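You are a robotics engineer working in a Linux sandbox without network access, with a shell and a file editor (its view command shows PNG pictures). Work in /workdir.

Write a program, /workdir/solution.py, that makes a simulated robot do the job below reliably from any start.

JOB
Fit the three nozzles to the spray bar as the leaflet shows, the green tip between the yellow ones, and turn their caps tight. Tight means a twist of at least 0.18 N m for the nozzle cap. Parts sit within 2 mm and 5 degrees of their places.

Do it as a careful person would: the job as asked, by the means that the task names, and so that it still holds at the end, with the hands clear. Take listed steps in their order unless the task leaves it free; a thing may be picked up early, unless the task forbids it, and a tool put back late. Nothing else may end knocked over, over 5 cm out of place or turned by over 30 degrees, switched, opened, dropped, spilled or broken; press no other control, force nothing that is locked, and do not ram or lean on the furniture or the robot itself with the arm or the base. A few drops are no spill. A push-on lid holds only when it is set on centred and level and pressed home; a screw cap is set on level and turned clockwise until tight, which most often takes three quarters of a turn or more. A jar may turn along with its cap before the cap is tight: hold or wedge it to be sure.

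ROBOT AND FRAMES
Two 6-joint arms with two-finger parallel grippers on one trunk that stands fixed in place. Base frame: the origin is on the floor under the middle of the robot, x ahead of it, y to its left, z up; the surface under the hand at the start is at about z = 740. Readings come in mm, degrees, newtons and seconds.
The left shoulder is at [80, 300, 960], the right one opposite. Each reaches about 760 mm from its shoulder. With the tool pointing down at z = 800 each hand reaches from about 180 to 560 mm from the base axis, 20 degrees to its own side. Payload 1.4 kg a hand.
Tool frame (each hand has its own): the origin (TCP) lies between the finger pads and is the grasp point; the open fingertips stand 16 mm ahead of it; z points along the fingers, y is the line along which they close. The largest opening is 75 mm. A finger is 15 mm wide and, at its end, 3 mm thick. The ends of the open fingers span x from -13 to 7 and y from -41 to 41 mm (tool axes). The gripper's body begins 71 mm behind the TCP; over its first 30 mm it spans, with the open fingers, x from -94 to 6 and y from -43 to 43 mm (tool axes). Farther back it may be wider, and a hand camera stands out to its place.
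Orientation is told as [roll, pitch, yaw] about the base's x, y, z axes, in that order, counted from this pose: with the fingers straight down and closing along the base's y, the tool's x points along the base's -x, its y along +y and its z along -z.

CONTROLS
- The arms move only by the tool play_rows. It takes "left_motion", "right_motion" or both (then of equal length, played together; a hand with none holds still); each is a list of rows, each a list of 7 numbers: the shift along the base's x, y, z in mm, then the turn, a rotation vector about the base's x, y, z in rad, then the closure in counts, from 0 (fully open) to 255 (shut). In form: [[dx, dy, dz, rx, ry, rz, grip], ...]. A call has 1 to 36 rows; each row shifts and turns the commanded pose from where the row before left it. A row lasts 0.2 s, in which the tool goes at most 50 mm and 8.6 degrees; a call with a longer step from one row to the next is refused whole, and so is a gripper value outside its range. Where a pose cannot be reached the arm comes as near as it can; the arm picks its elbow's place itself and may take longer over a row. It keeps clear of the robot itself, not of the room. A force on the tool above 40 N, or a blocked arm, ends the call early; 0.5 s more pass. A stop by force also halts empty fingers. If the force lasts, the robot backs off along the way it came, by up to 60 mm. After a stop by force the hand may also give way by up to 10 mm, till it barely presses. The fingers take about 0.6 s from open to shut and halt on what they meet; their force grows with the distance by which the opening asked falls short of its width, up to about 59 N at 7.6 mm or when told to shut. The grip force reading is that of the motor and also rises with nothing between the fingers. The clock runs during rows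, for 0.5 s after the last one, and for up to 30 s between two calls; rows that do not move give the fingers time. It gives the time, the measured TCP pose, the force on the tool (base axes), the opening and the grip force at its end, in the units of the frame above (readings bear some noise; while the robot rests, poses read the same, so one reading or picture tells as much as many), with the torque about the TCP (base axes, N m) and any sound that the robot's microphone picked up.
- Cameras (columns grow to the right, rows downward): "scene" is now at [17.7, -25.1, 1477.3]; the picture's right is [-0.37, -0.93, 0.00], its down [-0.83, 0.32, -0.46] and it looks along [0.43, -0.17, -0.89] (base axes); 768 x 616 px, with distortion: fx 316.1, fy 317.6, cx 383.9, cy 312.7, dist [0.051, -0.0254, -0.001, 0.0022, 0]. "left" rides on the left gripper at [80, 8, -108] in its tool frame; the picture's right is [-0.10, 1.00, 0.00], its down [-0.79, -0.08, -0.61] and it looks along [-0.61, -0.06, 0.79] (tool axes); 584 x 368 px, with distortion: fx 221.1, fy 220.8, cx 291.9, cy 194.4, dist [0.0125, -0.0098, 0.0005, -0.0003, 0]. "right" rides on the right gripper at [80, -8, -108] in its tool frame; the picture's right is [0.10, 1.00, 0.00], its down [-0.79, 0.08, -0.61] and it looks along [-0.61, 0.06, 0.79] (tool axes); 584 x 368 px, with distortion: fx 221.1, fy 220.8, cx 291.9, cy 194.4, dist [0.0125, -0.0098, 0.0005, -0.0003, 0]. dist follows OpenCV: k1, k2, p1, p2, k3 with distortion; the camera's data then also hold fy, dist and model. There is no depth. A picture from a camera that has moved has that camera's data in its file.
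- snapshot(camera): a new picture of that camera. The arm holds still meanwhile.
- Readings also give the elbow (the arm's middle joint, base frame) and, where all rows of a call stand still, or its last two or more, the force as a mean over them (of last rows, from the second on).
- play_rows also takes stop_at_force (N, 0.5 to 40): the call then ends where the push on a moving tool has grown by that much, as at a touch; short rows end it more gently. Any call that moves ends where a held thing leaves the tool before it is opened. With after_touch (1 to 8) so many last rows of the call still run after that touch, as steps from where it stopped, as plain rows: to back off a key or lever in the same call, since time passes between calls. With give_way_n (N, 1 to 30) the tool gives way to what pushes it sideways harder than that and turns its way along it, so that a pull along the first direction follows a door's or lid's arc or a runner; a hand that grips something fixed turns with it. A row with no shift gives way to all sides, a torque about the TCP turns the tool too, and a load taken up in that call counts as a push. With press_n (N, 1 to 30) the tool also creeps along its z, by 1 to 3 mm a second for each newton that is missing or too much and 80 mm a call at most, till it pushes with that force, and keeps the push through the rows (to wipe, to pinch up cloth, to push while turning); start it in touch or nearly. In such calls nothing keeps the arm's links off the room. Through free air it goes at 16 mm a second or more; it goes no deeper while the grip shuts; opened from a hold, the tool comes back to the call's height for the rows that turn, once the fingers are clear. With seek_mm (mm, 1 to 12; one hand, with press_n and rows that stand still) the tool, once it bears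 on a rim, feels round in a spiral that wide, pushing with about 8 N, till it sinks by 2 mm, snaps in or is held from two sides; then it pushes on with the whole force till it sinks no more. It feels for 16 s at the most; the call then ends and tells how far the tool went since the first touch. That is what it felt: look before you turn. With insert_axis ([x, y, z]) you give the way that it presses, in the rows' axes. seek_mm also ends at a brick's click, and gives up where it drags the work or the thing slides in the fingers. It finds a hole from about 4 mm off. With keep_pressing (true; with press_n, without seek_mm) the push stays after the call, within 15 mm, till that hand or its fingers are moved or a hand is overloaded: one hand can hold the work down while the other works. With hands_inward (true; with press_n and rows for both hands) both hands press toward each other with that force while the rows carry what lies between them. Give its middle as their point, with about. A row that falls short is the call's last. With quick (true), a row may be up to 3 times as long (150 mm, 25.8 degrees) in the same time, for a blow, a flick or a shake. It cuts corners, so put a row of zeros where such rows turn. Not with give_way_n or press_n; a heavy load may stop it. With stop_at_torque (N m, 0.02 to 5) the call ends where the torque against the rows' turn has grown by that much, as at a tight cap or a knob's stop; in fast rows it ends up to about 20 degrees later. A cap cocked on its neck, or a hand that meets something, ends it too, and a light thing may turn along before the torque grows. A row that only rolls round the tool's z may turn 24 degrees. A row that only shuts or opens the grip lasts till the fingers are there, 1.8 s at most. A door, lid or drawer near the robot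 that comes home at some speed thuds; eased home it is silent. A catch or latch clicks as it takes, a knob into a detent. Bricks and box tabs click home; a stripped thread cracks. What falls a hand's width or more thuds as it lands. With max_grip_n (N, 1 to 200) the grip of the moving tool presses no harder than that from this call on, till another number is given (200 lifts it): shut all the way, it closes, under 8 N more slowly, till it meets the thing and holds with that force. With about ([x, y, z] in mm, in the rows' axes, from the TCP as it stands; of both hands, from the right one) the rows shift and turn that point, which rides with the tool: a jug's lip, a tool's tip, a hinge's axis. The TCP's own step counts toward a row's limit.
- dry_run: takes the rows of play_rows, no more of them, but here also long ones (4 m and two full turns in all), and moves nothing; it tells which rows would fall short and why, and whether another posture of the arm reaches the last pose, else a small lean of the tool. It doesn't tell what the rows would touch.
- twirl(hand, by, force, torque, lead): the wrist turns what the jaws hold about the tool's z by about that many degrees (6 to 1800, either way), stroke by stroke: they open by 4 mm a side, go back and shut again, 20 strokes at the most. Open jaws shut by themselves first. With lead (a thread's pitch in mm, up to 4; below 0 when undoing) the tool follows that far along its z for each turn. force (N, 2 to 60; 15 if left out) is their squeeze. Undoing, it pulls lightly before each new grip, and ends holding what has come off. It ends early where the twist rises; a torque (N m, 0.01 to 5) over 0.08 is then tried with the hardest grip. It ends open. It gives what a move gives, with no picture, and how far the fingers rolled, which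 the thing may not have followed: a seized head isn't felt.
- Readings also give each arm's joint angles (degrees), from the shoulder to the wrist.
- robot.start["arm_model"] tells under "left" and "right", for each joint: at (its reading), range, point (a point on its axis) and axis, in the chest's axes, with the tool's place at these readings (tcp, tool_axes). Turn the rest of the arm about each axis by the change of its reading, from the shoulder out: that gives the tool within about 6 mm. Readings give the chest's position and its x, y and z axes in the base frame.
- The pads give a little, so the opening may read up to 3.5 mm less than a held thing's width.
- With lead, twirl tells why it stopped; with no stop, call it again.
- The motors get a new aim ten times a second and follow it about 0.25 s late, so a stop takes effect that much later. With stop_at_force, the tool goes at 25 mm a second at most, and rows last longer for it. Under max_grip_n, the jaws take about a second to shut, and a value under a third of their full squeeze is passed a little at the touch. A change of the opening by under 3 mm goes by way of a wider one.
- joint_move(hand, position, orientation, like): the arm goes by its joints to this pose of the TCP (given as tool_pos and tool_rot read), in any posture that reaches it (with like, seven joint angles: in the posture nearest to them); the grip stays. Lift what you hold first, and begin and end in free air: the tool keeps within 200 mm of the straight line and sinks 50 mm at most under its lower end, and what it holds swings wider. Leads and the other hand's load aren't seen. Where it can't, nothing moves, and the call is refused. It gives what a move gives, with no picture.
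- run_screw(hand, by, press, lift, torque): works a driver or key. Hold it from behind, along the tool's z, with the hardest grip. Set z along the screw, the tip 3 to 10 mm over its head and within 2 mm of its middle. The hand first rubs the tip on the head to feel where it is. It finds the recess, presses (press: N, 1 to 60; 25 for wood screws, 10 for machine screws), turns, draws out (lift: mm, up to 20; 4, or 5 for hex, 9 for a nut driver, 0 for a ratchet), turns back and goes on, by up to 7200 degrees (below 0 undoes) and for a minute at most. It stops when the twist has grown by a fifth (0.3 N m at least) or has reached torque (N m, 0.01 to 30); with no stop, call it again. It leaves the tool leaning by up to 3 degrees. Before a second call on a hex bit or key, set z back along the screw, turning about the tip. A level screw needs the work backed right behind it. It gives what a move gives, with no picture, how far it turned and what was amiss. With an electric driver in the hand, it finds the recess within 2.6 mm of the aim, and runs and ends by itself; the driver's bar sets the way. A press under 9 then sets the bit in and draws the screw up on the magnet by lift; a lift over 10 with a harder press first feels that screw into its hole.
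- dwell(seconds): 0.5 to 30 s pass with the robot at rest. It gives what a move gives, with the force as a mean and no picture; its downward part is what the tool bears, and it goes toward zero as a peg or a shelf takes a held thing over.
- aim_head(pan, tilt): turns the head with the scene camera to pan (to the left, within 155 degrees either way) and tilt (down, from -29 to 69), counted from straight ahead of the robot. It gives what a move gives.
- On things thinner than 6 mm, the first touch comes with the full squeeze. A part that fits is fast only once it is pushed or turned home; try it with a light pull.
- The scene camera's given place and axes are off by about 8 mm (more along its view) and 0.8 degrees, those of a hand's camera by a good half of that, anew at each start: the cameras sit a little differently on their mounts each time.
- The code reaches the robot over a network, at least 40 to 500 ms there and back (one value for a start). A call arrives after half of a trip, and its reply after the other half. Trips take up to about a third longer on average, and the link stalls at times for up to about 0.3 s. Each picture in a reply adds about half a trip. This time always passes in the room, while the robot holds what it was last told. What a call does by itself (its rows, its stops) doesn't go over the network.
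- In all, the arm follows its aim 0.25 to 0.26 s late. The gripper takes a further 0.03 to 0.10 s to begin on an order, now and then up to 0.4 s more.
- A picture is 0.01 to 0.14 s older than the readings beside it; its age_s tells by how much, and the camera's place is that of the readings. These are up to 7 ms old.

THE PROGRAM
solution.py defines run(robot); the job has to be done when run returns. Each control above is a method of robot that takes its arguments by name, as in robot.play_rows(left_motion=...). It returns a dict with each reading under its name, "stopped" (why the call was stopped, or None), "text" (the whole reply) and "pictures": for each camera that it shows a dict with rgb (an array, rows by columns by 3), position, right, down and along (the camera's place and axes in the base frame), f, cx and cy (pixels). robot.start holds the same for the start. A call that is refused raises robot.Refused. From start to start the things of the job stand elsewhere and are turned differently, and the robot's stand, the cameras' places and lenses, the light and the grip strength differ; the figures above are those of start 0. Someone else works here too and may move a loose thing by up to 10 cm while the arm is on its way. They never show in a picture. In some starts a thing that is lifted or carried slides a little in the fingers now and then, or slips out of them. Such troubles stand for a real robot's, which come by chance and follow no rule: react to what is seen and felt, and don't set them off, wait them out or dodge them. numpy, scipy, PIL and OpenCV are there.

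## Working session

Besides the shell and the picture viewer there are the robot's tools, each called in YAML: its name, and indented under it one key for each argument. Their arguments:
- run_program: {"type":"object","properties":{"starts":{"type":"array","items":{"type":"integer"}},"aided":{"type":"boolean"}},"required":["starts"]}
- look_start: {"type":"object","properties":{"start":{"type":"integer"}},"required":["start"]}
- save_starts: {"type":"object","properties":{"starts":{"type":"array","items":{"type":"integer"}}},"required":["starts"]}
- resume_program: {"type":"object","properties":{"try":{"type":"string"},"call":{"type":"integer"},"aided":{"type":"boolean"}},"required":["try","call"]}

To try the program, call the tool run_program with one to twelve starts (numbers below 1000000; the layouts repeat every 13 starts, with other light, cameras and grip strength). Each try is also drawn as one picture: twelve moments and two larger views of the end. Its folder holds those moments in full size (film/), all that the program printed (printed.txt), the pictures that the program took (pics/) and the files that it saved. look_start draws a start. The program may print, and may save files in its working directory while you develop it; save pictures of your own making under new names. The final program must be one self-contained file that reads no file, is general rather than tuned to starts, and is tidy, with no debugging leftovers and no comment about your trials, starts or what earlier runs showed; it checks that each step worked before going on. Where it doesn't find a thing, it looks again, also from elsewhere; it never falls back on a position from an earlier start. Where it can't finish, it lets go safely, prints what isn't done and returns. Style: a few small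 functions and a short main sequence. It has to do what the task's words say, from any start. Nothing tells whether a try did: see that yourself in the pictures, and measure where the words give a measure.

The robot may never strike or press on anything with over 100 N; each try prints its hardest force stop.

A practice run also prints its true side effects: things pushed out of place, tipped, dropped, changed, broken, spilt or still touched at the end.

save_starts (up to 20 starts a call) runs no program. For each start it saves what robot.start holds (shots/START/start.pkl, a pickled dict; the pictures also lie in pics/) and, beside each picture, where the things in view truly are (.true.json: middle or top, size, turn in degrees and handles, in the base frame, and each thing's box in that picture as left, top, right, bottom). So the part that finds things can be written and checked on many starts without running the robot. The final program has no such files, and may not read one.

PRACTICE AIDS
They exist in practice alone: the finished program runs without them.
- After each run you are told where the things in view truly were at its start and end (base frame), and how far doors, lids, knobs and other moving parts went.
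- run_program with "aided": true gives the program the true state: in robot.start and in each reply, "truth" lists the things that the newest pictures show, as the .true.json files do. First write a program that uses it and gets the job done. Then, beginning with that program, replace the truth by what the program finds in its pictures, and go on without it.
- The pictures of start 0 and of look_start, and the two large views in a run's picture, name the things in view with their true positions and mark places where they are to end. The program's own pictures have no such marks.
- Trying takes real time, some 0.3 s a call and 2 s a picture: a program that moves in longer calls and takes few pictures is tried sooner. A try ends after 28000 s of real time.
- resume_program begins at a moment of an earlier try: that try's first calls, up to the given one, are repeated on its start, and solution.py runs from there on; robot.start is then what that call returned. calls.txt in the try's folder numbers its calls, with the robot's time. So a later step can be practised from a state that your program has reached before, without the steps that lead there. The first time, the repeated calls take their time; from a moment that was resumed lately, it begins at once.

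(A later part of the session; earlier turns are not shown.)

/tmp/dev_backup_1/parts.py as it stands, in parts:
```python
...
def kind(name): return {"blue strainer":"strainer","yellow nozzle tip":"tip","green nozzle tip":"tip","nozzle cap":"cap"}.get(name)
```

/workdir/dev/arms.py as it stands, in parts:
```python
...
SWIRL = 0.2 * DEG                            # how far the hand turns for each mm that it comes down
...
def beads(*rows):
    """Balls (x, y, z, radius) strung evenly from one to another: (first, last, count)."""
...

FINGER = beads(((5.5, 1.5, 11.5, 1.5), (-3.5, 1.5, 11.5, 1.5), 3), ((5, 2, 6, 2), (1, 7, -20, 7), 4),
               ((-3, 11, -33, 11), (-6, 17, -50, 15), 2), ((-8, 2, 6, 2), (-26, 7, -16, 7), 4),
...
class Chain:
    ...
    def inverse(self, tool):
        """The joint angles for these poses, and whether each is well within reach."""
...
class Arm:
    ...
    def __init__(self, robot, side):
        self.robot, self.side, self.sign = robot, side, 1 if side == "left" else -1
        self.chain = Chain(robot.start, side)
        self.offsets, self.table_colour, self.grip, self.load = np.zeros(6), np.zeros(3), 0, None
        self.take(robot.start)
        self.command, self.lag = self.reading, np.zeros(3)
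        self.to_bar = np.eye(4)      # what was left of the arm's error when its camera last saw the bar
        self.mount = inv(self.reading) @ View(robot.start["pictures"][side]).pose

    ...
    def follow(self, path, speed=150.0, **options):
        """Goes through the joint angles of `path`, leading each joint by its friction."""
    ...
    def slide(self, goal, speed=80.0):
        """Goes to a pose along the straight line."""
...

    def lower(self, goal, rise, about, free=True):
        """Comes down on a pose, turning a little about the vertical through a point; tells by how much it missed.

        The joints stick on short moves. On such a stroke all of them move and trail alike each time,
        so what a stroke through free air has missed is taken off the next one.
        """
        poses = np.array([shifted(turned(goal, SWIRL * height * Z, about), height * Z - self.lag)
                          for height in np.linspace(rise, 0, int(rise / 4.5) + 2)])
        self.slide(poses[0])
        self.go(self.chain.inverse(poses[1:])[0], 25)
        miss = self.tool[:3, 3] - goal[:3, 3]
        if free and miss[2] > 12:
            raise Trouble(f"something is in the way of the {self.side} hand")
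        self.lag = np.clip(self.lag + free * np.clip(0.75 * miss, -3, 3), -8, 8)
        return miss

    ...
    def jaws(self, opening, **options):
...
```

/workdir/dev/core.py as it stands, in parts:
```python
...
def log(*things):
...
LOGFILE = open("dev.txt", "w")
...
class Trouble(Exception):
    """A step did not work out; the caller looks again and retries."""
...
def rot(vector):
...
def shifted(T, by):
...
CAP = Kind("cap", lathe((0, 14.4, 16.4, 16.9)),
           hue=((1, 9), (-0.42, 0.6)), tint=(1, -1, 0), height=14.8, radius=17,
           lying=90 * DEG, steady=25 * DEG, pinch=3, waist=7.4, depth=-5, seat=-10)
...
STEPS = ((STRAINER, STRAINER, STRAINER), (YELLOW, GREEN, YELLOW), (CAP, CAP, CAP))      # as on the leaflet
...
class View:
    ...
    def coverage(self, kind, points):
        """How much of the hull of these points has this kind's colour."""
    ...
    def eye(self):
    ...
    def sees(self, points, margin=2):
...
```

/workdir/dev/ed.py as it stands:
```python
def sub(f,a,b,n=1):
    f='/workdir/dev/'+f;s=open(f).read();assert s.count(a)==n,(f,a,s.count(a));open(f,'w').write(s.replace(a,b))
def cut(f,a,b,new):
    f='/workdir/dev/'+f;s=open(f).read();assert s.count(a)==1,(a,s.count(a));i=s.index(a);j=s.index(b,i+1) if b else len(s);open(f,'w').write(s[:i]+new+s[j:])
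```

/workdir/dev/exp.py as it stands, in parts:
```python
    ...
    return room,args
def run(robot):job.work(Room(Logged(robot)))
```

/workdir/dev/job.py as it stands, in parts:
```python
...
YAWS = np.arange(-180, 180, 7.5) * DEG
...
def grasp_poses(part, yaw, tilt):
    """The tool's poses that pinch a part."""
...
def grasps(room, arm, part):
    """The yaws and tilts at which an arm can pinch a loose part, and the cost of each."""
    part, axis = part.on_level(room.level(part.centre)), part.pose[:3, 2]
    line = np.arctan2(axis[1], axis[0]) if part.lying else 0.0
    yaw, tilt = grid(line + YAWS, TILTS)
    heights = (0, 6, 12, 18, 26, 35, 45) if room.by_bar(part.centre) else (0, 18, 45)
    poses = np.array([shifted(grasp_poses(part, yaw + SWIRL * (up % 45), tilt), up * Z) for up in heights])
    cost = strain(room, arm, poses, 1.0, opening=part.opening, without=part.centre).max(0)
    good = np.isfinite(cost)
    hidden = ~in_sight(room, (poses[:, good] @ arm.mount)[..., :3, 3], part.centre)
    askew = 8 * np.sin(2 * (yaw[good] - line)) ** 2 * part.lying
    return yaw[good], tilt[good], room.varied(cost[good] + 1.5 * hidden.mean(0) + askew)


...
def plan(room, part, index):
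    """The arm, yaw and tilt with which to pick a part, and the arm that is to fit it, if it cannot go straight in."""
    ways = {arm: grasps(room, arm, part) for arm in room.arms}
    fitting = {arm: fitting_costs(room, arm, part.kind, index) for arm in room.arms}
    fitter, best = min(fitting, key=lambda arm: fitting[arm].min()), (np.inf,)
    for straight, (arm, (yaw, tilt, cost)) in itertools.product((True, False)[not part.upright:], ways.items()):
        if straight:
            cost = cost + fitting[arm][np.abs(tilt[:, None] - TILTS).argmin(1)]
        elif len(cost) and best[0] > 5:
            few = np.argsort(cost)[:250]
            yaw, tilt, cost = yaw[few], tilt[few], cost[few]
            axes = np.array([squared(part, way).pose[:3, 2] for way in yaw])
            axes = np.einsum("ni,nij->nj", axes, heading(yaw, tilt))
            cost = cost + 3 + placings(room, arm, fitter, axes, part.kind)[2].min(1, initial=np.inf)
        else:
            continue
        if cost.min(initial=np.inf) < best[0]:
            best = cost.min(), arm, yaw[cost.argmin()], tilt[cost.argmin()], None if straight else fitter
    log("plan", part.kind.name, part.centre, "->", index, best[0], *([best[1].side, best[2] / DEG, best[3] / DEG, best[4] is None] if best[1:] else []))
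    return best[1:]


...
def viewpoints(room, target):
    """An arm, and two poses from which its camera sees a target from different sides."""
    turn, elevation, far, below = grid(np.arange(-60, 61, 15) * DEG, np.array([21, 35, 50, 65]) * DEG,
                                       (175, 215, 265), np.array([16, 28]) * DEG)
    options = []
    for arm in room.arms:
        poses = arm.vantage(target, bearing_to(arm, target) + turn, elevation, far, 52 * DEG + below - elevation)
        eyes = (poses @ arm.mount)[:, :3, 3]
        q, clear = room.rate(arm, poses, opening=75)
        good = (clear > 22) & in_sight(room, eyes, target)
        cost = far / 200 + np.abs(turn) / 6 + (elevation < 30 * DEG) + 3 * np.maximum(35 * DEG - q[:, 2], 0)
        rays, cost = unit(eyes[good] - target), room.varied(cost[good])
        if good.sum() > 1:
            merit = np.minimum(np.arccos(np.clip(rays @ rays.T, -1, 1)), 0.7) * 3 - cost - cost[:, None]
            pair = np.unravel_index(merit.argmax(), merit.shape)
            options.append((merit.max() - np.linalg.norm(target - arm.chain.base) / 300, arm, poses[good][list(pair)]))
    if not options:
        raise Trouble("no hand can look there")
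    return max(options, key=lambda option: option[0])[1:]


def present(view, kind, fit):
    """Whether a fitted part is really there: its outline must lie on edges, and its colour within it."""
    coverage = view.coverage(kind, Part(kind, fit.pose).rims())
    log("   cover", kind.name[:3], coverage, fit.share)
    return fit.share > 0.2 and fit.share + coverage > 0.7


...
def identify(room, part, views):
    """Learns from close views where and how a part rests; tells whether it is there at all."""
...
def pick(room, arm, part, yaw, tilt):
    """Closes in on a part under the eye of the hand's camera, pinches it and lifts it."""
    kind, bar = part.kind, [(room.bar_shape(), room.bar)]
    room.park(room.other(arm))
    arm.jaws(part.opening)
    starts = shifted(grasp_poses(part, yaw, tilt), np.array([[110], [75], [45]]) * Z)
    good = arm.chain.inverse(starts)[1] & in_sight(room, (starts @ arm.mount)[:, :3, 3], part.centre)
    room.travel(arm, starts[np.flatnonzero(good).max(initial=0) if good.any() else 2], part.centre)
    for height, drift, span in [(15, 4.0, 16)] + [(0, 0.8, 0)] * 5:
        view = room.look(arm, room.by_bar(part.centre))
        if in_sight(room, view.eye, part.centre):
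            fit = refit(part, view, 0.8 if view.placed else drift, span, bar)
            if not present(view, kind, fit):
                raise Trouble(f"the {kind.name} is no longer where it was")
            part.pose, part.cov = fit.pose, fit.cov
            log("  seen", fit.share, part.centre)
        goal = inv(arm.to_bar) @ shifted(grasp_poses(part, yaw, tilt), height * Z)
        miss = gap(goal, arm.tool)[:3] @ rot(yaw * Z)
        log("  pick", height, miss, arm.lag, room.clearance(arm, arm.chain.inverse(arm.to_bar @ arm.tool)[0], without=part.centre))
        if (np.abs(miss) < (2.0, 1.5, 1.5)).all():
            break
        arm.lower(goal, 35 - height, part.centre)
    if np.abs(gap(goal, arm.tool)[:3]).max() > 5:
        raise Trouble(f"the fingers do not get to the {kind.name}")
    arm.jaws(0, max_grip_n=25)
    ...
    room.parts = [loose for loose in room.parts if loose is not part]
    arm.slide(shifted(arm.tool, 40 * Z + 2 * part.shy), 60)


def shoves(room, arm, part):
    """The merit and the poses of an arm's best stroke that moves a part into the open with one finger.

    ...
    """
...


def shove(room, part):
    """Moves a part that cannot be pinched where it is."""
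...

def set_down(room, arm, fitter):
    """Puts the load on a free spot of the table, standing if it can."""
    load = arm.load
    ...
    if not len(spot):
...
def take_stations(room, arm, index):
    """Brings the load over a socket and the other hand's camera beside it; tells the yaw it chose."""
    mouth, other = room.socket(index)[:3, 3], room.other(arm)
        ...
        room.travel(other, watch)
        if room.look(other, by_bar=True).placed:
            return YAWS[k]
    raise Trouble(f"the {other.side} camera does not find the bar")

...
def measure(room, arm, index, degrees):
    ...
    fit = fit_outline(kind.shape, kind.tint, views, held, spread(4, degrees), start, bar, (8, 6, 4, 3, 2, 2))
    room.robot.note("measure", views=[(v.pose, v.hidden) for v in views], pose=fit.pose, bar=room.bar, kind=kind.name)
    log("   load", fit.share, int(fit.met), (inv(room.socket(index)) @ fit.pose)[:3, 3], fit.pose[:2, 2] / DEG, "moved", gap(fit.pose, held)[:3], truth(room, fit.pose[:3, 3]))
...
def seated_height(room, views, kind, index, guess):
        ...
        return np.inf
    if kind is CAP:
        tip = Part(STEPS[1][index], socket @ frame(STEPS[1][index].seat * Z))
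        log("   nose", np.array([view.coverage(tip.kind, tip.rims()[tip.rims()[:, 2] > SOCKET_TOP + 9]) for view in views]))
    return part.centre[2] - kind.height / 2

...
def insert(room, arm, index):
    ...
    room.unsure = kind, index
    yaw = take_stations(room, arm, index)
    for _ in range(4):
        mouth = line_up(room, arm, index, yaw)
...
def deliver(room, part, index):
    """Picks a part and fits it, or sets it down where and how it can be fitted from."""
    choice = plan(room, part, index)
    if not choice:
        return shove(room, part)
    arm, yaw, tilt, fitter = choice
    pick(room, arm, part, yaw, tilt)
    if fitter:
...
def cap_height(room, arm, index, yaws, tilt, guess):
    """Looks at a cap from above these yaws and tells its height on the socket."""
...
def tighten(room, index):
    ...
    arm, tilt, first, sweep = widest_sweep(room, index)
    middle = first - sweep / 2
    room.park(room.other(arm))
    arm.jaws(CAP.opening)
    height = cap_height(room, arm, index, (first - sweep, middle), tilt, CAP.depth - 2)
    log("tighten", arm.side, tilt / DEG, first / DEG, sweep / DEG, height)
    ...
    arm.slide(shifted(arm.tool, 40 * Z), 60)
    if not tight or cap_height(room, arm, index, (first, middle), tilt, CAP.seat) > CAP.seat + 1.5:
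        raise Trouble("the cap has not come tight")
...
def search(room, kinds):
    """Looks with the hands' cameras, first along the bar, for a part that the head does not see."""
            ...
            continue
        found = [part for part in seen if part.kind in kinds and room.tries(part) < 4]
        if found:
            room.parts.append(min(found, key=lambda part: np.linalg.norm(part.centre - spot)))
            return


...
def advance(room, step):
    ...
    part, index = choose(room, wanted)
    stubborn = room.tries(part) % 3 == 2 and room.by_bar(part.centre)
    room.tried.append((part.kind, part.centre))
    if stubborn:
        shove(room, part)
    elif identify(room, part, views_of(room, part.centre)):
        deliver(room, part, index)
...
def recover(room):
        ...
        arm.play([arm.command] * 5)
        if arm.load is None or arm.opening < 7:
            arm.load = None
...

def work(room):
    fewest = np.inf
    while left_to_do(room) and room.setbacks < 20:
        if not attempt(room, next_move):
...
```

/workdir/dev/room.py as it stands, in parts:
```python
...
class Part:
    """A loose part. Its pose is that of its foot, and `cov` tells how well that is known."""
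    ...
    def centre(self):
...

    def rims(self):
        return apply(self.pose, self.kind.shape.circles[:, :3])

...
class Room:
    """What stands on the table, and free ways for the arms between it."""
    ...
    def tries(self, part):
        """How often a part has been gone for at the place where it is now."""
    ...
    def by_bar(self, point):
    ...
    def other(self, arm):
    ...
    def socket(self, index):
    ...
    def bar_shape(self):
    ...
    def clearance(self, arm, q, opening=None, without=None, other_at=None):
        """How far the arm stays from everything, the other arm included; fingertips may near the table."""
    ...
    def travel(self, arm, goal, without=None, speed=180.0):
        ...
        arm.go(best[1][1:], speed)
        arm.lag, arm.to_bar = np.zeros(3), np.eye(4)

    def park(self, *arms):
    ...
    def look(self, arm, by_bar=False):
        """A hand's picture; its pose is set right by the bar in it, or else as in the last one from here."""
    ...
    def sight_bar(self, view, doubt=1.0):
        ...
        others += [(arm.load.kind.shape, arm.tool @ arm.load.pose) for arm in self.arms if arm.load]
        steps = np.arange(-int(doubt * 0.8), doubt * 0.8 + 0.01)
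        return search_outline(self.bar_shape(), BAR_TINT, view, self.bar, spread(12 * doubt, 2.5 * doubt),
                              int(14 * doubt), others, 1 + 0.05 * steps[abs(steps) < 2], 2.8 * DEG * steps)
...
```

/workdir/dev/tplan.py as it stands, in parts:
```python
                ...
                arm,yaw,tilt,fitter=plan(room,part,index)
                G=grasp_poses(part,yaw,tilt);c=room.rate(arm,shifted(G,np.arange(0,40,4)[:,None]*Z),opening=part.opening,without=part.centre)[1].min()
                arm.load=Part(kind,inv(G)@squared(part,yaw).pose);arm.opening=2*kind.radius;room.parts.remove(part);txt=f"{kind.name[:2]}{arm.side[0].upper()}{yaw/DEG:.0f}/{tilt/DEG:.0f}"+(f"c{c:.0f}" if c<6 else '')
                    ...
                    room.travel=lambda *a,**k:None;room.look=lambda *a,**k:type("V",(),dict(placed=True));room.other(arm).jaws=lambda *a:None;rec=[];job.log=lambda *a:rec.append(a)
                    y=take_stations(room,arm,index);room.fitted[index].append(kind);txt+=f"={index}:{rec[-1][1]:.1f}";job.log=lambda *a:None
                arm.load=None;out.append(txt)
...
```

```bash
cd /workdir/dev; cat > e.py <<'E'
from ed import *
sub('room.py','''        steps = np.arange(-int(doubt * 0.8), doubt * 0.8 + 0.01)
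''','''        steps = np.array([step for step in range(-3, 4) if abs(step) < doubt])
''')
# the fingertips reach a little farther
sub('arms.py','FINGER = beads(((5.5, 1.5, 11.5, 1.5), (-3.5, 1.5, 11.5, 1.5), 3),','FINGER = beads(((5.5, 1.5, 13.5, 1.5), (-4.5, 1.5, 14, 1.5), 3),')
# slanting strokes
sub('arms.py','def lower(self, goal, rise, about, free=True):','def lower(self, goal, rise, about, way=Z, free=True):')
sub('arms.py','height * Z - self.lag)','height * way - self.lag)')
sub('room.py','''    def rims(self):
''','''    def way_out(self, yaw):
        """Where a hand that faces along yaw comes from: from above, or slantwise in under the bar."""
        ahead = rot(np.multiply.outer(yaw, Z)) @ X
        return Z + ahead * np.minimum(ahead @ self.shy, 0)[..., None] / 4

    def rims(self):
''')
sub('job.py','''    poses = np.array([shifted(grasp_poses(part, yaw + SWIRL * (up % 45), tilt), up * Z) for up in heights])
''','''    way = part.way_out(yaw)
    poses = np.array([shifted(grasp_poses(part, yaw + SWIRL * (up % 45), tilt), up * way) for up in heights])
''')
sub('job.py','''    kind, bar = part.kind, [(room.bar_shape(), room.bar)]
    room.park(room.other(arm))
    arm.jaws(part.opening)
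    starts = shifted(grasp_poses(part, yaw, tilt), np.array([[110], [75], [45]]) * Z)
''','''    kind, way, bar = part.kind, part.way_out(yaw), [(room.bar_shape(), room.bar)]
    room.park(room.other(arm))
    arm.jaws(part.opening)
    starts = shifted(grasp_poses(part, yaw, tilt), 45 * way + np.outer((65, 30, 0), Z))
''')
sub('job.py','shifted(grasp_poses(part, yaw, tilt), height * Z)','shifted(grasp_poses(part, yaw, tilt), height * way)')
sub('job.py','arm.lower(goal, 35 - height, part.centre)','arm.lower(goal, 35 - height, part.centre, way)')
sub('job.py','arm.slide(shifted(arm.tool, 40 * Z + 2 * part.shy), 60)','arm.slide(shifted(arm.tool, 40 * way + 2 * part.shy), 60)')
sub('job.py','return fit.share > 0.2 and fit.share + coverage > 0.7','return fit.share > 0.18 and fit.share + coverage > 0.55')
# no shoving
cut('job.py','def shoves(','def set_down(','')
sub('job.py','''    return best[1:]
''','''    if not np.isfinite(best[0]):
        raise Trouble(f"no hand can get at the {part.kind.name}")
    return best[1:]
''')
sub('job.py','''    choice = plan(room, part, index)
    if not choice:
        return shove(room, part)
    arm, yaw, tilt, fitter = choice
''','''    arm, yaw, tilt, fitter = plan(room, part, index)
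''')
sub('job.py','''    stubborn = room.tries(part) % 3 == 2 and room.by_bar(part.centre)
    room.tried.append((part.kind, part.centre))
    if stubborn:
        shove(room, part)
    elif identify(''','''    room.tried.append((part.kind, part.centre))
    if identify(''')
# the search takes only what is near the spot and new
sub('job.py','''        found = [part for part in seen if part.kind in kinds and room.tries(part) < 4]
        if found:
            room.parts.append(min(found, key=lambda part: np.linalg.norm(part.centre - spot)))
            return
''','''        for part in seen:
            if part.kind in kinds and np.linalg.norm(part.centre - spot) < 180 and room.tries(part) < 4:
                room.parts.append(part)
                return
''')
# views of a cap: toward the bar's middle
sub('job.py','''    middle = first - sweep / 2
''','''    middle = first - sweep / 2
    outlooks = min(first, first - sweep, key=abs), middle
''')
sub('job.py','cap_height(room, arm, index, (first - sweep, middle), tilt','cap_height(room, arm, index, outlooks, tilt')
sub('job.py','cap_height(room, arm, index, (first, middle), tilt','cap_height(room, arm, index, outlooks, tilt')
sub('tplan.py','np.arange(0,40,4)[:,None]*Z','np.arange(0,40,4)[:,None]*part.way_out(yaw)')
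E
python3 e.py; (python3 tplan.py 21 17 16 18 23 24 38 > /tmp/a.txt 2>&1 &  python3 tplan.py 13 14 15 19 20 22 > /tmp/b.txt 2>&1; wait); cat /tmp/a.txt /tmp/b.txt; grep -h "^tighten" ../runs/020_*/dev.txt | cut -d' ' -f2-5 | sort | uniq -c
```

```text
8 -150 blR38/35=0:1.7 blR22/45c4=1:1.7 blR22/40=2:1.7 yeL-15/40=0:1.7 grL0/50=1:1.8 yeR45/40=2:1.7 caR38/40=0:1.7 caR-7/35=1:1.7 caR-30/40=2:1.7 | [('r', 40, 105), ('r', 40, 105), ('r', 40, 105)] 10
4 -100 blL0/40=0:1.7 blL-15/45c5=1:1.7 blR30/30c4=2:1.7 yeR52/40=0:1.7 grL0/45=1:1.7 yeR52/40=2:1.7 caR-15/40=0:1.7 caR-22/40=1:1.7 caR-30/40=2:1.7 | [('l', 40, 105), ('r', 40, 105), ('r', 40, 105)] 9
3 -150 blL-38/50c5=0:1.7 blR38/35=1:1.7 blR22/40=2:1.7 yeL-7/40=0:1.7 grR52/40=1:1.7 yeR15/45c6=2:1.7 caR-7/40=0:1.7 caR-22/40=1:1.7 caR-30/40=2:1.7 | [('r', 40, 105), ('r', 40, 105), ('r', 40, 105)] 8
5 0 blL7/40=0:1.7 blL-30/40=1:1.7 blL-22/45=2:1.7 yeL-7/40=0:1.7 grL22/40=1:1.7 yeR60/40=2:1.5 caL-52/40=0:1.7 caR7/40=1:1.7 caR-15/40=2:1.7 | [('l', 40, 105), ('r', 40, 105), ('r', 40, 105)] 11
10 0 blL-7/40=0:1.7 blL-22/40=1:1.7 blR38/40=2:1.7 yeL7/40=0:1.7 grL-36/40c5>(335,400,102) grL20/-30c5>(425,-100,22) grR30/40=1:1.7 yeR52/40=2:1.7 caL-52/40=0:1.7 caR0/40=1:1.7 caR-7/40=2:1.7 | [('l', 40, 105), ('r', 40, 105), ('r', 40, 105)] 20
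11 100 blL-15/25=0:1.7 blL-30/40=1:1.7 blR38/40=2:1.7 yeL15/40=0:1.7 grL-6/20c3>(335,150,102) grL-29/-30c5>(425,100,22) grL-30/40=1:1.7 yeL7/40=2:1.7 caL-52/40=0:1.7 caR0/45=1:1.7 caR7/40=2:1.7 | [('l', 40, 105), ('l', 40, 105), ('r', 40, 105)] 24
12 -100 blL-15/40=0:1.7 blR30/40=1:1.7 blR22/40=2:1.7 yeL-15/35=0:1.7 grL0/45=1:1.7 yeR38/40=2:1.7 caR-7/40=0:1.7 caR-7/40=1:1.7 caR-15/40=2:1.7 | [('l', 40, 105), ('r', 40, 105), ('r', 40, 105)] 9
0 -200 blR45/40=0:1.7 blR7/45=1:1.7 blR7/40=2:1.9 yeL-15/40=0:2.0 grL-7/55=1:3.4 yeR30/40=2:1.9 caR-22/40=0:1.7 caR-15/40=1:1.7 caR-30/40=2:1.9 | [('r', 40, 105), ('r', 40, 105), ('r', 40, 105)] 8
1 -100 blL0/40=0:1.7 blR52/40=1:1.7 blR45/40=2:1.7 yeL-344/50c3>(470,400,22) yeL15/40=0:1.7 grL0/45=1:1.7 yeR45/40=2:1.7 caR0/40=0:1.7 caR-7/40=1:1.7 caR-30/40=2:1.7 | [('l', 40, 105), ('r', 40, 105), ('r', 40, 105)] 14
2 -50 blL34/40>(335,300,85) blL6/-30c5>(425,-100,5) blL-15/40=0:1.7 blL-22/40=1:1.7 blR30/40=2:1.7 yeL0/40=0:1.7 grL0/40=1:1.7 yeL-7/55=2:1.5 caR7/40=0:1.7 caR7/40=1:1.7 caR-15/40=2:1.7 | [('l', 40, 105), ('r', 40, 105), ('r', 40, 105)] 22
6 -100 blL-7/40=0:1.7 blR30/40=1:1.7 blR15/40=2:1.7 yeL-7/40=0:1.7 grL0/45=1:1.7 yeR52/40=2:1.7 caL-60/40=0:1.7 caR22/30=1:1.7 caR-15/40=2:1.7 | [('l', 40, 105), ('r', 40, 105), ('r', 40, 105)] 11
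7 -50 blR60/40=0:1.7 blL-45/40=1:1.7 blR22/40=2:1.7 yeL-7/35=0:1.7 grL7/40=1:1.7 yeL0/55=2:1.5 caR0/40=0:1.7 caR-15/40=1:1.7 caR-15/40=2:1.7 | [('l', 40, 105), ('r', 40, 105), ('r', 40, 105)] 11
9 0 blL-15/40=0:1.7 blL-15/40=1:1.7 blR38/40=2:1.7 yeL15/35=0:1.7 grL22/40=1:1.7 yeL0/45=2:1.7 caR-7/45=0:1.7 caR7/40=1:1.7 caR-15/40=2:1.7 | [('l', 40, 105), ('l', 40, 105), ('r', 40, 105)] 12
      5 left 40.0 22.5 105.0
      5 left 40.0 30.0 105.0
      1 left 40.0 45.0 105.0
      1 right 35.0 75.0 105.0
      1 right 40.0 52.5 105.0
      5 right 40.0 60.0 105.0
      3 right 40.0 67.5 105.0
      8 right 40.0 75.0 105.0
      7 right 40.0 82.5 105.0
```

```bash
cd /workdir/dev; cat > e.py <<'E'
from ed import *
sub('arms.py','def lower(self, goal, rise, about, way=Z, free=True):','def lower(self, goal, rise, about, free=True):')
sub('arms.py','height * way - self.lag)','height * self.way - self.lag)')
sub('arms.py','''        self.command, self.lag = self.reading, np.zeros(3)
''','''        self.command, self.lag = self.reading, np.zeros(3)
        self.way = Z                 # the way by which the hand comes down where it is now, and leaves again
''')
sub('room.py','arm.lag, arm.to_bar = np.zeros(3), np.eye(4)','arm.lag, arm.way, arm.to_bar = np.zeros(3), Z, np.eye(4)')
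sub('job.py','arm.lower(goal, 35 - height, part.centre, way)','arm.lower(goal, 35 - height, part.centre)')
sub('job.py','''else 2], part.centre)
''','''else 2], part.centre)
    arm.way = way
''')
cut('job.py','''        if arm.load is None or arm.opening < 7:''','''    for arm in room.arms:
        if arm.load:''','''        arm.load = arm.load if arm.opening > 7 else None
        if arm.grip == 255 and not arm.load:
            arm.jaws(arm.opening + 16)
        if room.clearance(arm, arm.q) < 25:
            arm.follow([arm.chain.inverse(shifted(arm.tool, 40 * arm.way))[0]], 60)
''')
E
python3 e.py; python3 -c "import job"; sed -n '/^def recover/,/^def left_to_do/p' job.py
cat > build.py <<'E'
# dev sources -> the self-contained ../solution.py
import ast,re,sys
src=''
for name in ('core','arms','room','job'):
    s=open(f'/workdir/dev/{name}.py').read()
    s=re.sub(r'^from (core|arms|room) import \*\n\n\n','\n\n',s)
    src+=s
lines=src.split('\n');drop=set()
for n in ast.walk(ast.parse(src)):
    debug=isinstance(n,ast.Expr) and isinstance(n.value,ast.Call) and ast.unparse(n.value.func) in('log','room.robot.note')
    whole=(isinstance(n,ast.FunctionDef) and n.name in('log','truth')) or (isinstance(n,ast.Assign) and ast.unparse(n.targets[0])=='LOGFILE')
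    if debug or whole:drop|=set(range(n.lineno-1,n.end_lineno+2*whole))
out='\n'.join(l for i,l in enumerate(lines) if i not in drop and not l.endswith('# dev'))
out=out.replace('def work(room):\n    fewest = np.inf\n','def run(robot):\n    room, fewest = Room(robot), np.inf\n')
assert 'def run(robot)' in out and not re.search(r'\blog\(|truth|LOGFILE',out.replace('np.log(',''))
compile(out,'solution.py','exec');open(sys.argv[1],'w').write(out)
print(len(out.split('\n')),'lines; longest',max(map(len,out.split('\n'))))
E
grep -n "log(" job.py room.py | grep -v "^\S*\s*log(" ; python3 -m pyflakes --version
```

```text
def recover(room):
    """Gets both hands clear after a mishap and puts down what they hold."""
    for arm in room.arms:
        arm.play([arm.command] * 5)
        arm.load = arm.load if arm.opening > 7 else None
        if arm.grip == 255 and not arm.load:
            arm.jaws(arm.opening + 16)
        if room.clearance(arm, arm.q) < 25:
            arm.follow([arm.chain.inverse(shifted(arm.tool, 40 * arm.way))[0]], 60)
    for arm in room.arms:
        if arm.load:
            set_down(room, arm, arm)
def left_to_do(room):
python3.13: No module named pyflakes
```

```bash
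cd /workdir/dev; grep -h "nose" ../runs/0{18,19,20}_*/dev.txt | tr -d '[]' | awk '{m=($2>$3)?$2:$3; print m}' | sort -n | awk '{a[NR]=$1} END{print NR, a[1],a[2],a[3],a[4],a[5],a[int(NR*0.1)],a[int(NR*0.5)]}'; cat capang.py; python3 capang.py ../runs/020_* 2>&1 | tail -15; cat moved.py | head -30
```

```text
192 0.22 0.23 0.26 0.27 0.27 0.31 0.66
# over-angle of each cap: yaw when set on minus yaw at the end
import sys,re,glob
for d in sys.argv[1:]:
    on={};out=[]
    for l in open(d+'/dev.txt'):
        m=re.findall(r'<nozzle \[[\d.]+, (-?[\d.]+), (82\d)\.0\] t\d+ y(-?[\d.]+)>',l)
        for y,z,a in m:
            y=round(float(y)/10)
            if z=='827' and ('seated' in l or 'review' in l):on[y]=float(a)
            if l.startswith('  tight') and y in on and z=='821':out.append((on.pop(y)-float(a)+180)%360-180)
    print(d[-11:],out)
020_start53 [25.0, 24.0, 23.0]
020_start54 [26.0, 24.0, 27.0]
020_start55 [25.0, 24.0, 20.0]
020_start56 [20.0, 20.0, 25.0]
020_start57 [28.0, 24.0, 25.0]
020_start60 [28.0, 25.0, 25.0]
020_start62 [27.0, 22.0, 19.0]
020_start63 [25.0, 28.0, 25.0]
020_start64 [20.0, 24.0, 25.0]
020_start69 [26.0, 24.0, 26.0]
020_start73 []
020_start75 [24.0, 23.0, 22.0]
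import sys,re,numpy as np
from log import load
for d in sys.argv[1:]:
    L=load(d+'/log.pkl');S=[r for n,k,r in L if n=='snapshot' and k['camera']=='scene']
    if not S or not S[0].get('truth'):continue
    P=lambda r:[(t['name'],np.array(t['centre']),t['tilt']) for t in r['truth'] if ('strainer' in t['name'] or 'nozzle' in t['name']) and 'holder' not in t['name']]
    known=P(S[0]);rel=[np.array([float(v) for v in re.findall(r'-?\d+\.?\d*',l.split('[')[1])[:3]]) for l in open(d+'/dev.txt') if l.startswith('  stands <')]
    out=[];prev=known
    for r in S[1:]:
        now=P(r)
        for n,c,t in now:
            if c[2]<790 and not any(n==m and np.linalg.norm(c-e)<8 for m,e,_ in known) and not any(np.linalg.norm(c-e)<15 for e in rel):
                gone=[e for m,e,_ in prev if m==n and e[2]<790 and not any(np.linalg.norm(e-f)<8 for _,f,_ in now)]
                out.append(f"{r['n']}:{n[:6]} {[e.astype(int).tolist() for e in gone]}>{c.astype(int).tolist()} t{t}");known.append((n,c,t))
        prev=now
    W=[(n,np.array([float(v) for v in re.findall(r'-?\d+\.?\d*',l.split('<')[1].split('[')[1])[:3]])) for n,l in enumerate(open(d+'/dev.txt')) if l.startswith('  width') and '<' in l]
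    out+=[f"pick {c.astype(int).tolist()}" for n,c in W if not any(np.linalg.norm(c-e)<8 for _,e,_ in known) and not any(np.linalg.norm(c-e)<15 for e in rel)]
    print(d[-11:],'; '.join(out).replace(', ',','))
```

```bash
cd /workdir/dev; cat > e.py <<'E'
from ed import *
cut('job.py','''    if kind is CAP:
        tip = Part(''','''    return part.centre[2] - kind.height / 2''','')
sub('job.py','''    """Brings the load over a socket and the other hand's camera beside it; tells the yaw it chose."""''',
'''    """Brings the load over a socket and the other hand's camera beside it; tells the yaw and what that camera sees."""''')
sub('job.py','''        if room.look(other, by_bar=True).placed:
            return YAWS[k]
''','''        view = room.look(other, by_bar=True)
        if view.placed:
            return YAWS[k], view
''')
sub('job.py','''    yaw = take_stations(room, arm, index)
''','''    yaw, view = take_stations(room, arm, index)
    tip = Part(STEPS[1][index], room.socket(index))
    log("   tip", view.coverage(tip.kind, tip.rims()) if kind is CAP else "")
    if kind is CAP and view.coverage(tip.kind, tip.rims()) < 0.08:
        room.unsure = room.fitted[index].pop(), index
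        raise Trouble(f"the {tip.kind.name} does not show in its socket")
''')
sub('tplan.py','y=take_stations(room,arm,index)','y=take_stations(room,arm,index)[0]')
E
python3 e.py; python3 -c "import job"; python3 build.py /tmp/sol.py
```

```text
1602 lines; longest 121
```

run_program:
  starts: [86,99,112,82,68,65,58,59,61,66,67,76]
  aided: true

```text
start 86: the program ran to its end; ended at 1187 s after 617 calls; force stops 0; side effects: none; picture: runs/021_start86/film.png
truly, at the start (base frame, mm): blue strainer middle [380.0, 6.0, 753.0], turned 0.0 degrees; yellow nozzle tip middle [463.0, 185.0, 757.0], turned -90.0 degrees; blue strainer middle [472.0, -112.0, 753.0], turned -83.0 degrees; green nozzle tip middle [474.0, 322.0, 749.0], turned -33.0 degrees; blue strainer middle [511.0, -74.0, 753.0], turned 28.0 degrees; yellow nozzle tip middle [343.0, -2.0, 749.0], turned -65.0 degrees; nozzle cap middle [497.0, -350.0, 748.0], turned -114.0 degrees; nozzle cap middle [481.0, -543.0, 748.0], turned 155.0 degrees; nozzle cap middle [550.0, -428.0, 748.0], turned -108.0 degrees; nozzle parts holder middle [495.0, 185.0, 749.0], turned -90.0 degrees
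truly, at the end (base frame, mm): yellow nozzle tip middle [540.0, -40.0, 829.0], turned -114.0 degrees; green nozzle tip middle [540.0, -150.0, 829.0], turned -79.0 degrees; yellow nozzle tip middle [540.0, -260.0, 829.0], turned -104.0 degrees; nozzle cap middle [540.0, -40.0, 821.0], turned -143.0 degrees; nozzle cap middle [540.0, -260.0, 821.0], turned 163.0 degrees; nozzle cap middle [540.0, -150.0, 821.0], turned -105.0 degrees
All three nozzles are fitted and tight.

start 99: the program ran to its end; ended at 1304 s after 629 calls; force stops 0; side effects: none; picture: runs/021_start99/film.png
truly, at the start (base frame, mm): blue strainer middle [380.0, 6.0, 753.0], turned 0.0 degrees; yellow nozzle tip middle [463.0, 185.0, 757.0], turned -90.0 degrees; blue strainer middle [472.0, -112.0, 753.0], turned -83.0 degrees; green nozzle tip middle [474.0, 322.0, 749.0], turned -33.0 degrees; blue strainer middle [511.0, -74.0, 753.0], turned 28.0 degrees; yellow nozzle tip middle [343.0, -2.0, 749.0], turned -65.0 degrees; nozzle cap middle [497.0, -350.0, 748.0], turned -114.0 degrees; nozzle cap middle [481.0, -543.0, 748.0], turned 155.0 degrees; nozzle cap middle [550.0, -428.0, 748.0], turned -108.0 degrees; nozzle parts holder middle [495.0, 185.0, 749.0], turned -90.0 degrees
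truly, at the end (base frame, mm): yellow nozzle tip middle [540.0, -40.0, 829.0], turned -116.0 degrees; green nozzle tip middle [540.0, -150.0, 829.0], turned -82.0 degrees; yellow nozzle tip middle [540.0, -260.0, 829.0], turned -104.0 degrees; nozzle cap middle [540.0, -40.0, 821.0], turned -145.0 degrees; nozzle cap middle [540.0, -260.0, 821.0], turned 164.0 degrees; nozzle cap middle [540.0, -150.0, 821.0], turned -103.0 degrees
All three nozzles are fitted and tight.

start 112: the program ran to its end; ended at 1240 s after 630 calls; force stops 0; side effects: none; picture: runs/021_start112/film.png
truly, at the start (base frame, mm): blue strainer middle [380.0, 6.0, 753.0], turned 0.0 degrees; yellow nozzle tip middle [463.0, 185.0, 757.0], turned -90.0 degrees; blue strainer middle [472.0, -112.0, 753.0], turned -83.0 degrees; green nozzle tip middle [474.0, 322.0, 749.0], turned -33.0 degrees; blue strainer middle [511.0, -74.0, 753.0], turned 28.0 degrees; yellow nozzle tip middle [343.0, -2.0, 749.0], turned -65.0 degrees; nozzle cap middle [497.0, -350.0, 748.0], turned -114.0 degrees; nozzle cap middle [481.0, -543.0, 748.0], turned 155.0 degrees; nozzle cap middle [550.0, -428.0, 748.0], turned -108.0 degrees; nozzle parts holder middle [495.0, 185.0, 749.0], turned -90.0 degrees
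truly, at the end (base frame, mm): yellow nozzle tip middle [540.0, -40.0, 829.0], turned -113.0 degrees; green nozzle tip middle [540.0, -150.0, 829.0], turned -78.0 degrees; yellow nozzle tip middle [540.0, -260.0, 829.0], turned -103.0 degrees; nozzle cap middle [540.0, -40.0, 821.0], turned -144.0 degrees; nozzle cap middle [540.0, -260.0, 821.0], turned 166.0 degrees; nozzle cap middle [540.0, -150.0, 821.0], turned -111.0 degrees
All three nozzles are fitted and tight.

start 82: the program ran to its end; ended at 1231 s after 633 calls; force stops 0; side effects: none; picture: runs/021_start82/film.png
truly, at the start (base frame, mm): blue strainer middle [627.0, 8.0, 753.0], turned 45.0 degrees; yellow nozzle tip middle [353.0, 98.0, 757.0], turned -155.0 degrees; blue strainer middle [512.0, 285.0, 753.0], turned -42.0 degrees; green nozzle tip middle [414.0, 331.0, 749.0], turned -85.0 degrees; blue strainer middle [580.0, -37.0, 753.0], turned -22.0 degrees; yellow nozzle tip middle [360.0, 45.0, 757.0], turned -10.0 degrees; nozzle cap middle [429.0, -427.0, 748.0], turned 22.0 degrees; nozzle cap middle [369.0, -491.0, 748.0], turned 12.0 degrees; nozzle cap middle [532.0, -402.0, 748.0], turned -95.0 degrees; nozzle parts holder middle [372.0, 124.0, 749.0], turned -74.0 degrees
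truly, at the end (base frame, mm): yellow nozzle tip middle [540.0, 10.0, 829.0], turned 179.0 degrees; green nozzle tip middle [540.0, -100.0, 829.0], turned -124.0 degrees; yellow nozzle tip middle [539.0, -210.0, 829.0], turned -48.0 degrees; nozzle cap middle [540.0, -100.0, 821.0], turned 42.0 degrees; nozzle cap middle [540.0, -210.0, 821.0], turned 29.0 degrees; nozzle cap middle [540.0, 10.0, 821.0], turned -74.0 degrees
All three nozzles are fitted and tight.

start 68: the program ran to its end; ended at 1189 s after 668 calls; force stops 0; side effects: none; picture: runs/021_start68/film.png
truly, at the start (base frame, mm): blue strainer middle [491.0, -55.0, 753.0], turned 43.0 degrees; yellow nozzle tip middle [562.0, 206.0, 757.0], turned -93.0 degrees; blue strainer middle [686.0, 26.0, 753.0], turned -42.0 degrees; green nozzle tip middle [379.0, 170.0, 749.0], turned -147.0 degrees; blue strainer middle [474.0, -132.0, 753.0], turned -155.0 degrees; yellow nozzle tip middle [493.0, -15.0, 749.0], turned -91.0 degrees; nozzle cap middle [397.0, -440.0, 748.0], turned -97.0 degrees; nozzle cap middle [609.0, -596.0, 748.0], turned -124.0 degrees; nozzle cap middle [458.0, -362.0, 748.0], turned 81.0 degrees; nozzle parts holder middle [594.0, 204.0, 749.0], turned -93.0 degrees; spray bar leaflet middle [710.0, -286.0, 873.0], turned -82.0 degrees
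truly, at the end (base frame, mm): yellow nozzle tip middle [540.0, -40.0, 829.0], turned -116.0 degrees; green nozzle tip middle [540.0, -150.0, 829.0], turned 175.0 degrees; yellow nozzle tip middle [540.0, -260.0, 829.0], turned -110.0 degrees; nozzle cap middle [540.0, -150.0, 821.0], turned -83.0 degrees; nozzle cap middle [540.0, -260.0, 821.0], turned -117.0 degrees; nozzle cap middle [540.0, -40.0, 821.0], turned 95.0 degrees
All three nozzles are fitted and tight.

start 65: the program ran to its end; ended at 2605 s after 1371 calls; force stops 0; side effects: none; picture: runs/021_start65/film.png
truly, at the start (base frame, mm): blue strainer middle [463.0, -225.0, 753.0], turned 108.0 degrees; yellow nozzle tip middle [541.0, 189.0, 757.0], turned -117.0 degrees; blue strainer middle [420.0, 83.0, 753.0], turned -30.0 degrees; green nozzle tip middle [564.0, 233.0, 757.0], turned -117.0 degrees; blue strainer middle [509.0, -155.0, 753.0], turned 126.0 degrees; yellow nozzle tip middle [492.0, 7.0, 749.0], turned 126.0 degrees; nozzle cap middle [429.0, -500.0, 748.0], turned 152.0 degrees; nozzle cap middle [443.0, -436.0, 748.0], turned -113.0 degrees; nozzle cap middle [619.0, -462.0, 748.0], turned -97.0 degrees; nozzle parts holder middle [570.0, 174.0, 749.0], turned -117.0 degrees
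truly, at the end (base frame, mm): yellow nozzle tip middle [540.0, -90.0, 829.0], turned -141.0 degrees; green nozzle tip middle [540.0, -200.0, 829.0], turned -175.0 degrees; yellow nozzle tip middle [540.0, -310.0, 829.0], turned 82.0 degrees; nozzle cap middle [540.0, -310.0, 821.0], turned 172.0 degrees; nozzle cap middle [540.0, -90.0, 821.0], turned -103.0 degrees; nozzle cap middle [540.0, -200.0, 821.0], turned -93.0 degrees
Setback: the left arm does not reach
Setback: the fingers missed the yellow tip
Setback: no hand can get at the yellow tip
Setback: no hand can get at the yellow tip
Setback: no hand can get at the yellow tip
Setback: no hand can get at the yellow tip
Setback: the yellow tip is no longer where it was
Setback: the yellow tip is no longer where it was
Setback: no hand can get at the yellow tip
Setback: the yellow tip is no longer where it was
Setback: no hand can get at the yellow tip
Setback: the yellow tip is no longer where it was
Setback: the yellow tip is no longer where it was
All three nozzles are fitted and tight.

start 58: the program ran to its end; ended at 1320 s after 625 calls; force stops 0; side effects: none; picture: runs/021_start58/film.png
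truly, at the start (base frame, mm): blue strainer middle [502.0, -27.0, 753.0], turned -96.0 degrees; yellow nozzle tip middle [536.0, 252.0, 757.0], turned -99.0 degrees; blue strainer middle [453.0, -155.0, 753.0], turned -83.0 degrees; green nozzle tip middle [382.0, 313.0, 749.0], turned 74.0 degrees; blue strainer middle [454.0, 277.0, 753.0], turned 95.0 degrees; yellow nozzle tip middle [331.0, 74.0, 749.0], turned -35.0 degrees; nozzle cap middle [369.0, -235.0, 748.0], turned -18.0 degrees; nozzle cap middle [631.0, -482.0, 748.0], turned 8.0 degrees; nozzle cap middle [623.0, -256.0, 748.0], turned -31.0 degrees; nozzle parts holder middle [568.0, 247.0, 749.0], turned -99.0 degrees
truly, at the end (base frame, mm): yellow nozzle tip middle [540.0, 10.0, 829.0], turned -123.0 degrees; green nozzle tip middle [540.0, -100.0, 829.0], turned 35.0 degrees; yellow nozzle tip middle [540.0, -211.0, 829.0], turned -81.0 degrees; nozzle cap middle [540.0, 10.0, 821.0], turned -11.0 degrees; nozzle cap middle [540.0, -210.0, 821.0], turned 15.0 degrees; nozzle cap middle [540.0, -100.0, 821.0], turned -58.0 degrees
All three nozzles are fitted and tight.

start 59: the program ran to its end; ended at 1439 s after 761 calls; force stops 0; side effects: none; picture: runs/021_start59/film.png
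truly, at the start (base frame, mm): blue strainer middle [383.0, 17.0, 753.0], turned 43.0 degrees; yellow nozzle tip middle [535.0, 341.0, 757.0], turned -108.0 degrees; blue strainer middle [311.0, 232.0, 753.0], turned 171.0 degrees; green nozzle tip middle [340.0, 363.0, 749.0], turned -122.0 degrees; blue strainer middle [480.0, -111.0, 753.0], turned -86.0 degrees; yellow nozzle tip middle [520.0, 294.0, 757.0], turned -108.0 degrees; nozzle cap middle [471.0, -285.0, 748.0], turned -101.0 degrees; nozzle cap middle [558.0, -468.0, 748.0], turned -99.0 degrees; nozzle cap middle [436.0, -378.0, 748.0], turned -116.0 degrees; nozzle parts holder middle [566.0, 331.0, 749.0], turned -108.0 degrees
truly, at the end (base frame, mm): yellow nozzle tip middle [540.0, -161.0, 829.0], turned -160.0 degrees; green nozzle tip middle [540.0, -50.0, 829.0], turned -177.0 degrees; yellow nozzle tip middle [540.0, 60.0, 829.0], turned -139.0 degrees; nozzle cap middle [540.0, 60.0, 821.0], turned -91.0 degrees; nozzle cap middle [540.0, -160.0, 821.0], turned -93.0 degrees; nozzle cap middle [540.0, -50.0, 821.0], turned -95.0 degrees; nozzle parts holder middle [565.0, 331.0, 749.0], turned -108.0 degrees
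Setback: the yellow tip does not go in
All three nozzles are fitted and tight.

start 61: the program ran to its end; ended at 1313 s after 737 calls; force stops 0; side effects: none; picture: runs/021_start61/film.png
truly, at the start (base frame, mm): blue strainer middle [471.0, 191.0, 753.0], turned -128.0 degrees; yellow nozzle tip middle [527.0, 338.0, 757.0], turned -118.0 degrees; blue strainer middle [492.0, 74.0, 753.0], turned -143.0 degrees; green nozzle tip middle [450.0, 455.0, 749.0], turned -125.0 degrees; blue strainer middle [433.0, 225.0, 753.0], turned -175.0 degrees; yellow nozzle tip middle [504.0, 293.0, 757.0], turned -118.0 degrees; nozzle cap middle [362.0, -269.0, 748.0], turned -112.0 degrees; nozzle cap middle [560.0, -416.0, 748.0], turned 70.0 degrees; nozzle cap middle [496.0, -239.0, 748.0], turned 177.0 degrees; nozzle parts holder middle [555.0, 323.0, 749.0], turned -118.0 degrees
truly, at the end (base frame, mm): yellow nozzle tip middle [540.0, 110.0, 829.0], turned -140.0 degrees; green nozzle tip middle [540.0, 0.0, 829.0], turned -178.0 degrees; yellow nozzle tip middle [540.0, -110.0, 829.0], turned -164.0 degrees; nozzle cap middle [540.0, 0.0, 821.0], turned -117.0 degrees; nozzle cap middle [540.0, -110.0, 821.0], turned 83.0 degrees; nozzle cap middle [540.0, 110.0, 821.0], turned -159.0 degrees; nozzle parts holder middle [555.0, 323.0, 749.0], turned -117.0 degrees
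Setback: the yellow tip does not go in
All three nozzles are fitted and tight.

start 66: the program ran to its end; ended at 1325 s after 693 calls; force stops 0; side effects: none; picture: runs/021_start66/film.png
truly, at the start (base frame, mm): blue strainer middle [689.0, 301.0, 753.0], turned 129.0 degrees; yellow nozzle tip middle [461.0, 157.0, 747.0], turned -179.0 degrees; blue strainer middle [380.0, 144.0, 753.0], turned 99.0 degrees; green nozzle tip middle [458.0, 305.0, 757.0], turned -92.0 degrees; blue strainer middle [359.0, -10.0, 753.0], turned -107.0 degrees; yellow nozzle tip middle [492.0, 136.0, 749.0], turned -103.0 degrees; nozzle cap middle [371.0, -334.0, 748.0], turned -83.0 degrees; nozzle cap middle [511.0, -586.0, 748.0], turned 126.0 degrees; nozzle cap middle [458.0, -293.0, 748.0], turned 6.0 degrees; nozzle parts holder middle [488.0, 254.0, 749.0], turned -92.0 degrees
truly, at the end (base frame, mm): yellow nozzle tip middle [540.0, 10.0, 829.0], turned 162.0 degrees; green nozzle tip middle [540.0, -100.0, 829.0], turned -130.0 degrees; yellow nozzle tip middle [540.0, -210.0, 829.0], turned -143.0 degrees; nozzle cap middle [540.0, -100.0, 821.0], turned -74.0 degrees; nozzle cap middle [540.0, -210.0, 821.0], turned 140.0 degrees; nozzle cap middle [540.0, 10.0, 821.0], turned 19.0 degrees; nozzle parts holder middle [488.0, 254.0, 749.0], turned -92.0 degrees
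All three nozzles are fitted and tight.

start 67: the program ran to its end; ended at 1363 s after 744 calls; force stops 0; side effects: none; picture: runs/021_start67/film.png
truly, at the start (base frame, mm): blue strainer middle [480.0, 185.0, 753.0], turned -137.0 degrees; yellow nozzle tip middle [581.0, 293.0, 757.0], turned -62.0 degrees; blue strainer middle [663.0, 396.0, 747.0], turned 124.0 degrees; green nozzle tip middle [397.0, 308.0, 749.0], turned 110.0 degrees; blue strainer middle [444.0, 138.0, 753.0], turned 169.0 degrees; yellow nozzle tip middle [604.0, 249.0, 757.0], turned -62.0 degrees; nozzle cap middle [384.0, -278.0, 748.0], turned -95.0 degrees; nozzle cap middle [442.0, -409.0, 748.0], turned -5.0 degrees; nozzle cap middle [470.0, -251.0, 748.0], turned -108.0 degrees; spray bar leaflet middle [716.0, -133.0, 873.0], turned -97.0 degrees
truly, at the end (base frame, mm): yellow nozzle tip middle [540.0, 60.0, 829.0], turned -83.0 degrees; green nozzle tip middle [540.0, -50.0, 829.0], turned 71.0 degrees; yellow nozzle tip middle [540.0, -160.0, 829.0], turned -108.0 degrees; nozzle cap middle [540.0, -50.0, 821.0], turned -74.0 degrees; nozzle cap middle [540.0, -160.0, 821.0], turned -2.0 degrees; nozzle cap middle [540.0, 60.0, 821.0], turned -102.0 degrees; nozzle parts holder middle [608.0, 309.0, 749.0], turned -62.0 degrees
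Setback: the cap is no longer where it was
All three nozzles are fitted and tight.

start 76: the program ran to its end; ended at 1573 s after 792 calls; force stops 0; side effects: none; picture: runs/021_start76/film.png
truly, at the start (base frame, mm): blue strainer middle [501.0, 44.0, 753.0], turned -38.0 degrees; yellow nozzle tip middle [534.0, 424.0, 757.0], turned -105.0 degrees; blue strainer middle [436.0, 89.0, 753.0], turned 71.0 degrees; green nozzle tip middle [544.0, 529.0, 747.0], turned -6.0 degrees; blue strainer middle [607.0, 161.0, 753.0], turned 46.0 degrees; yellow nozzle tip middle [505.0, 358.0, 757.0], turned -81.0 degrees; nozzle cap middle [481.0, -109.0, 748.0], turned -104.0 degrees; nozzle cap middle [497.0, -249.0, 748.0], turned -119.0 degrees; nozzle cap middle [629.0, -211.0, 748.0], turned 176.0 degrees; nozzle parts holder middle [565.0, 416.0, 749.0], turned -105.0 degrees
truly, at the end (base frame, mm): yellow nozzle tip middle [540.0, -10.0, 829.0], turned -150.0 degrees; green nozzle tip middle [540.0, 100.0, 829.0], turned -147.0 degrees; yellow nozzle tip middle [540.0, 210.0, 829.0], turned -126.0 degrees; nozzle cap middle [540.0, 210.0, 821.0], turned -79.0 degrees; nozzle cap middle [540.0, -10.0, 821.0], turned -116.0 degrees; nozzle cap middle [540.0, 100.0, 821.0], turned -171.0 degrees; nozzle parts holder middle [564.0, 416.0, 749.0], turned -105.0 degrees
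Setback: the yellow tip does not go in
All three nozzles are fitted and tight.
```

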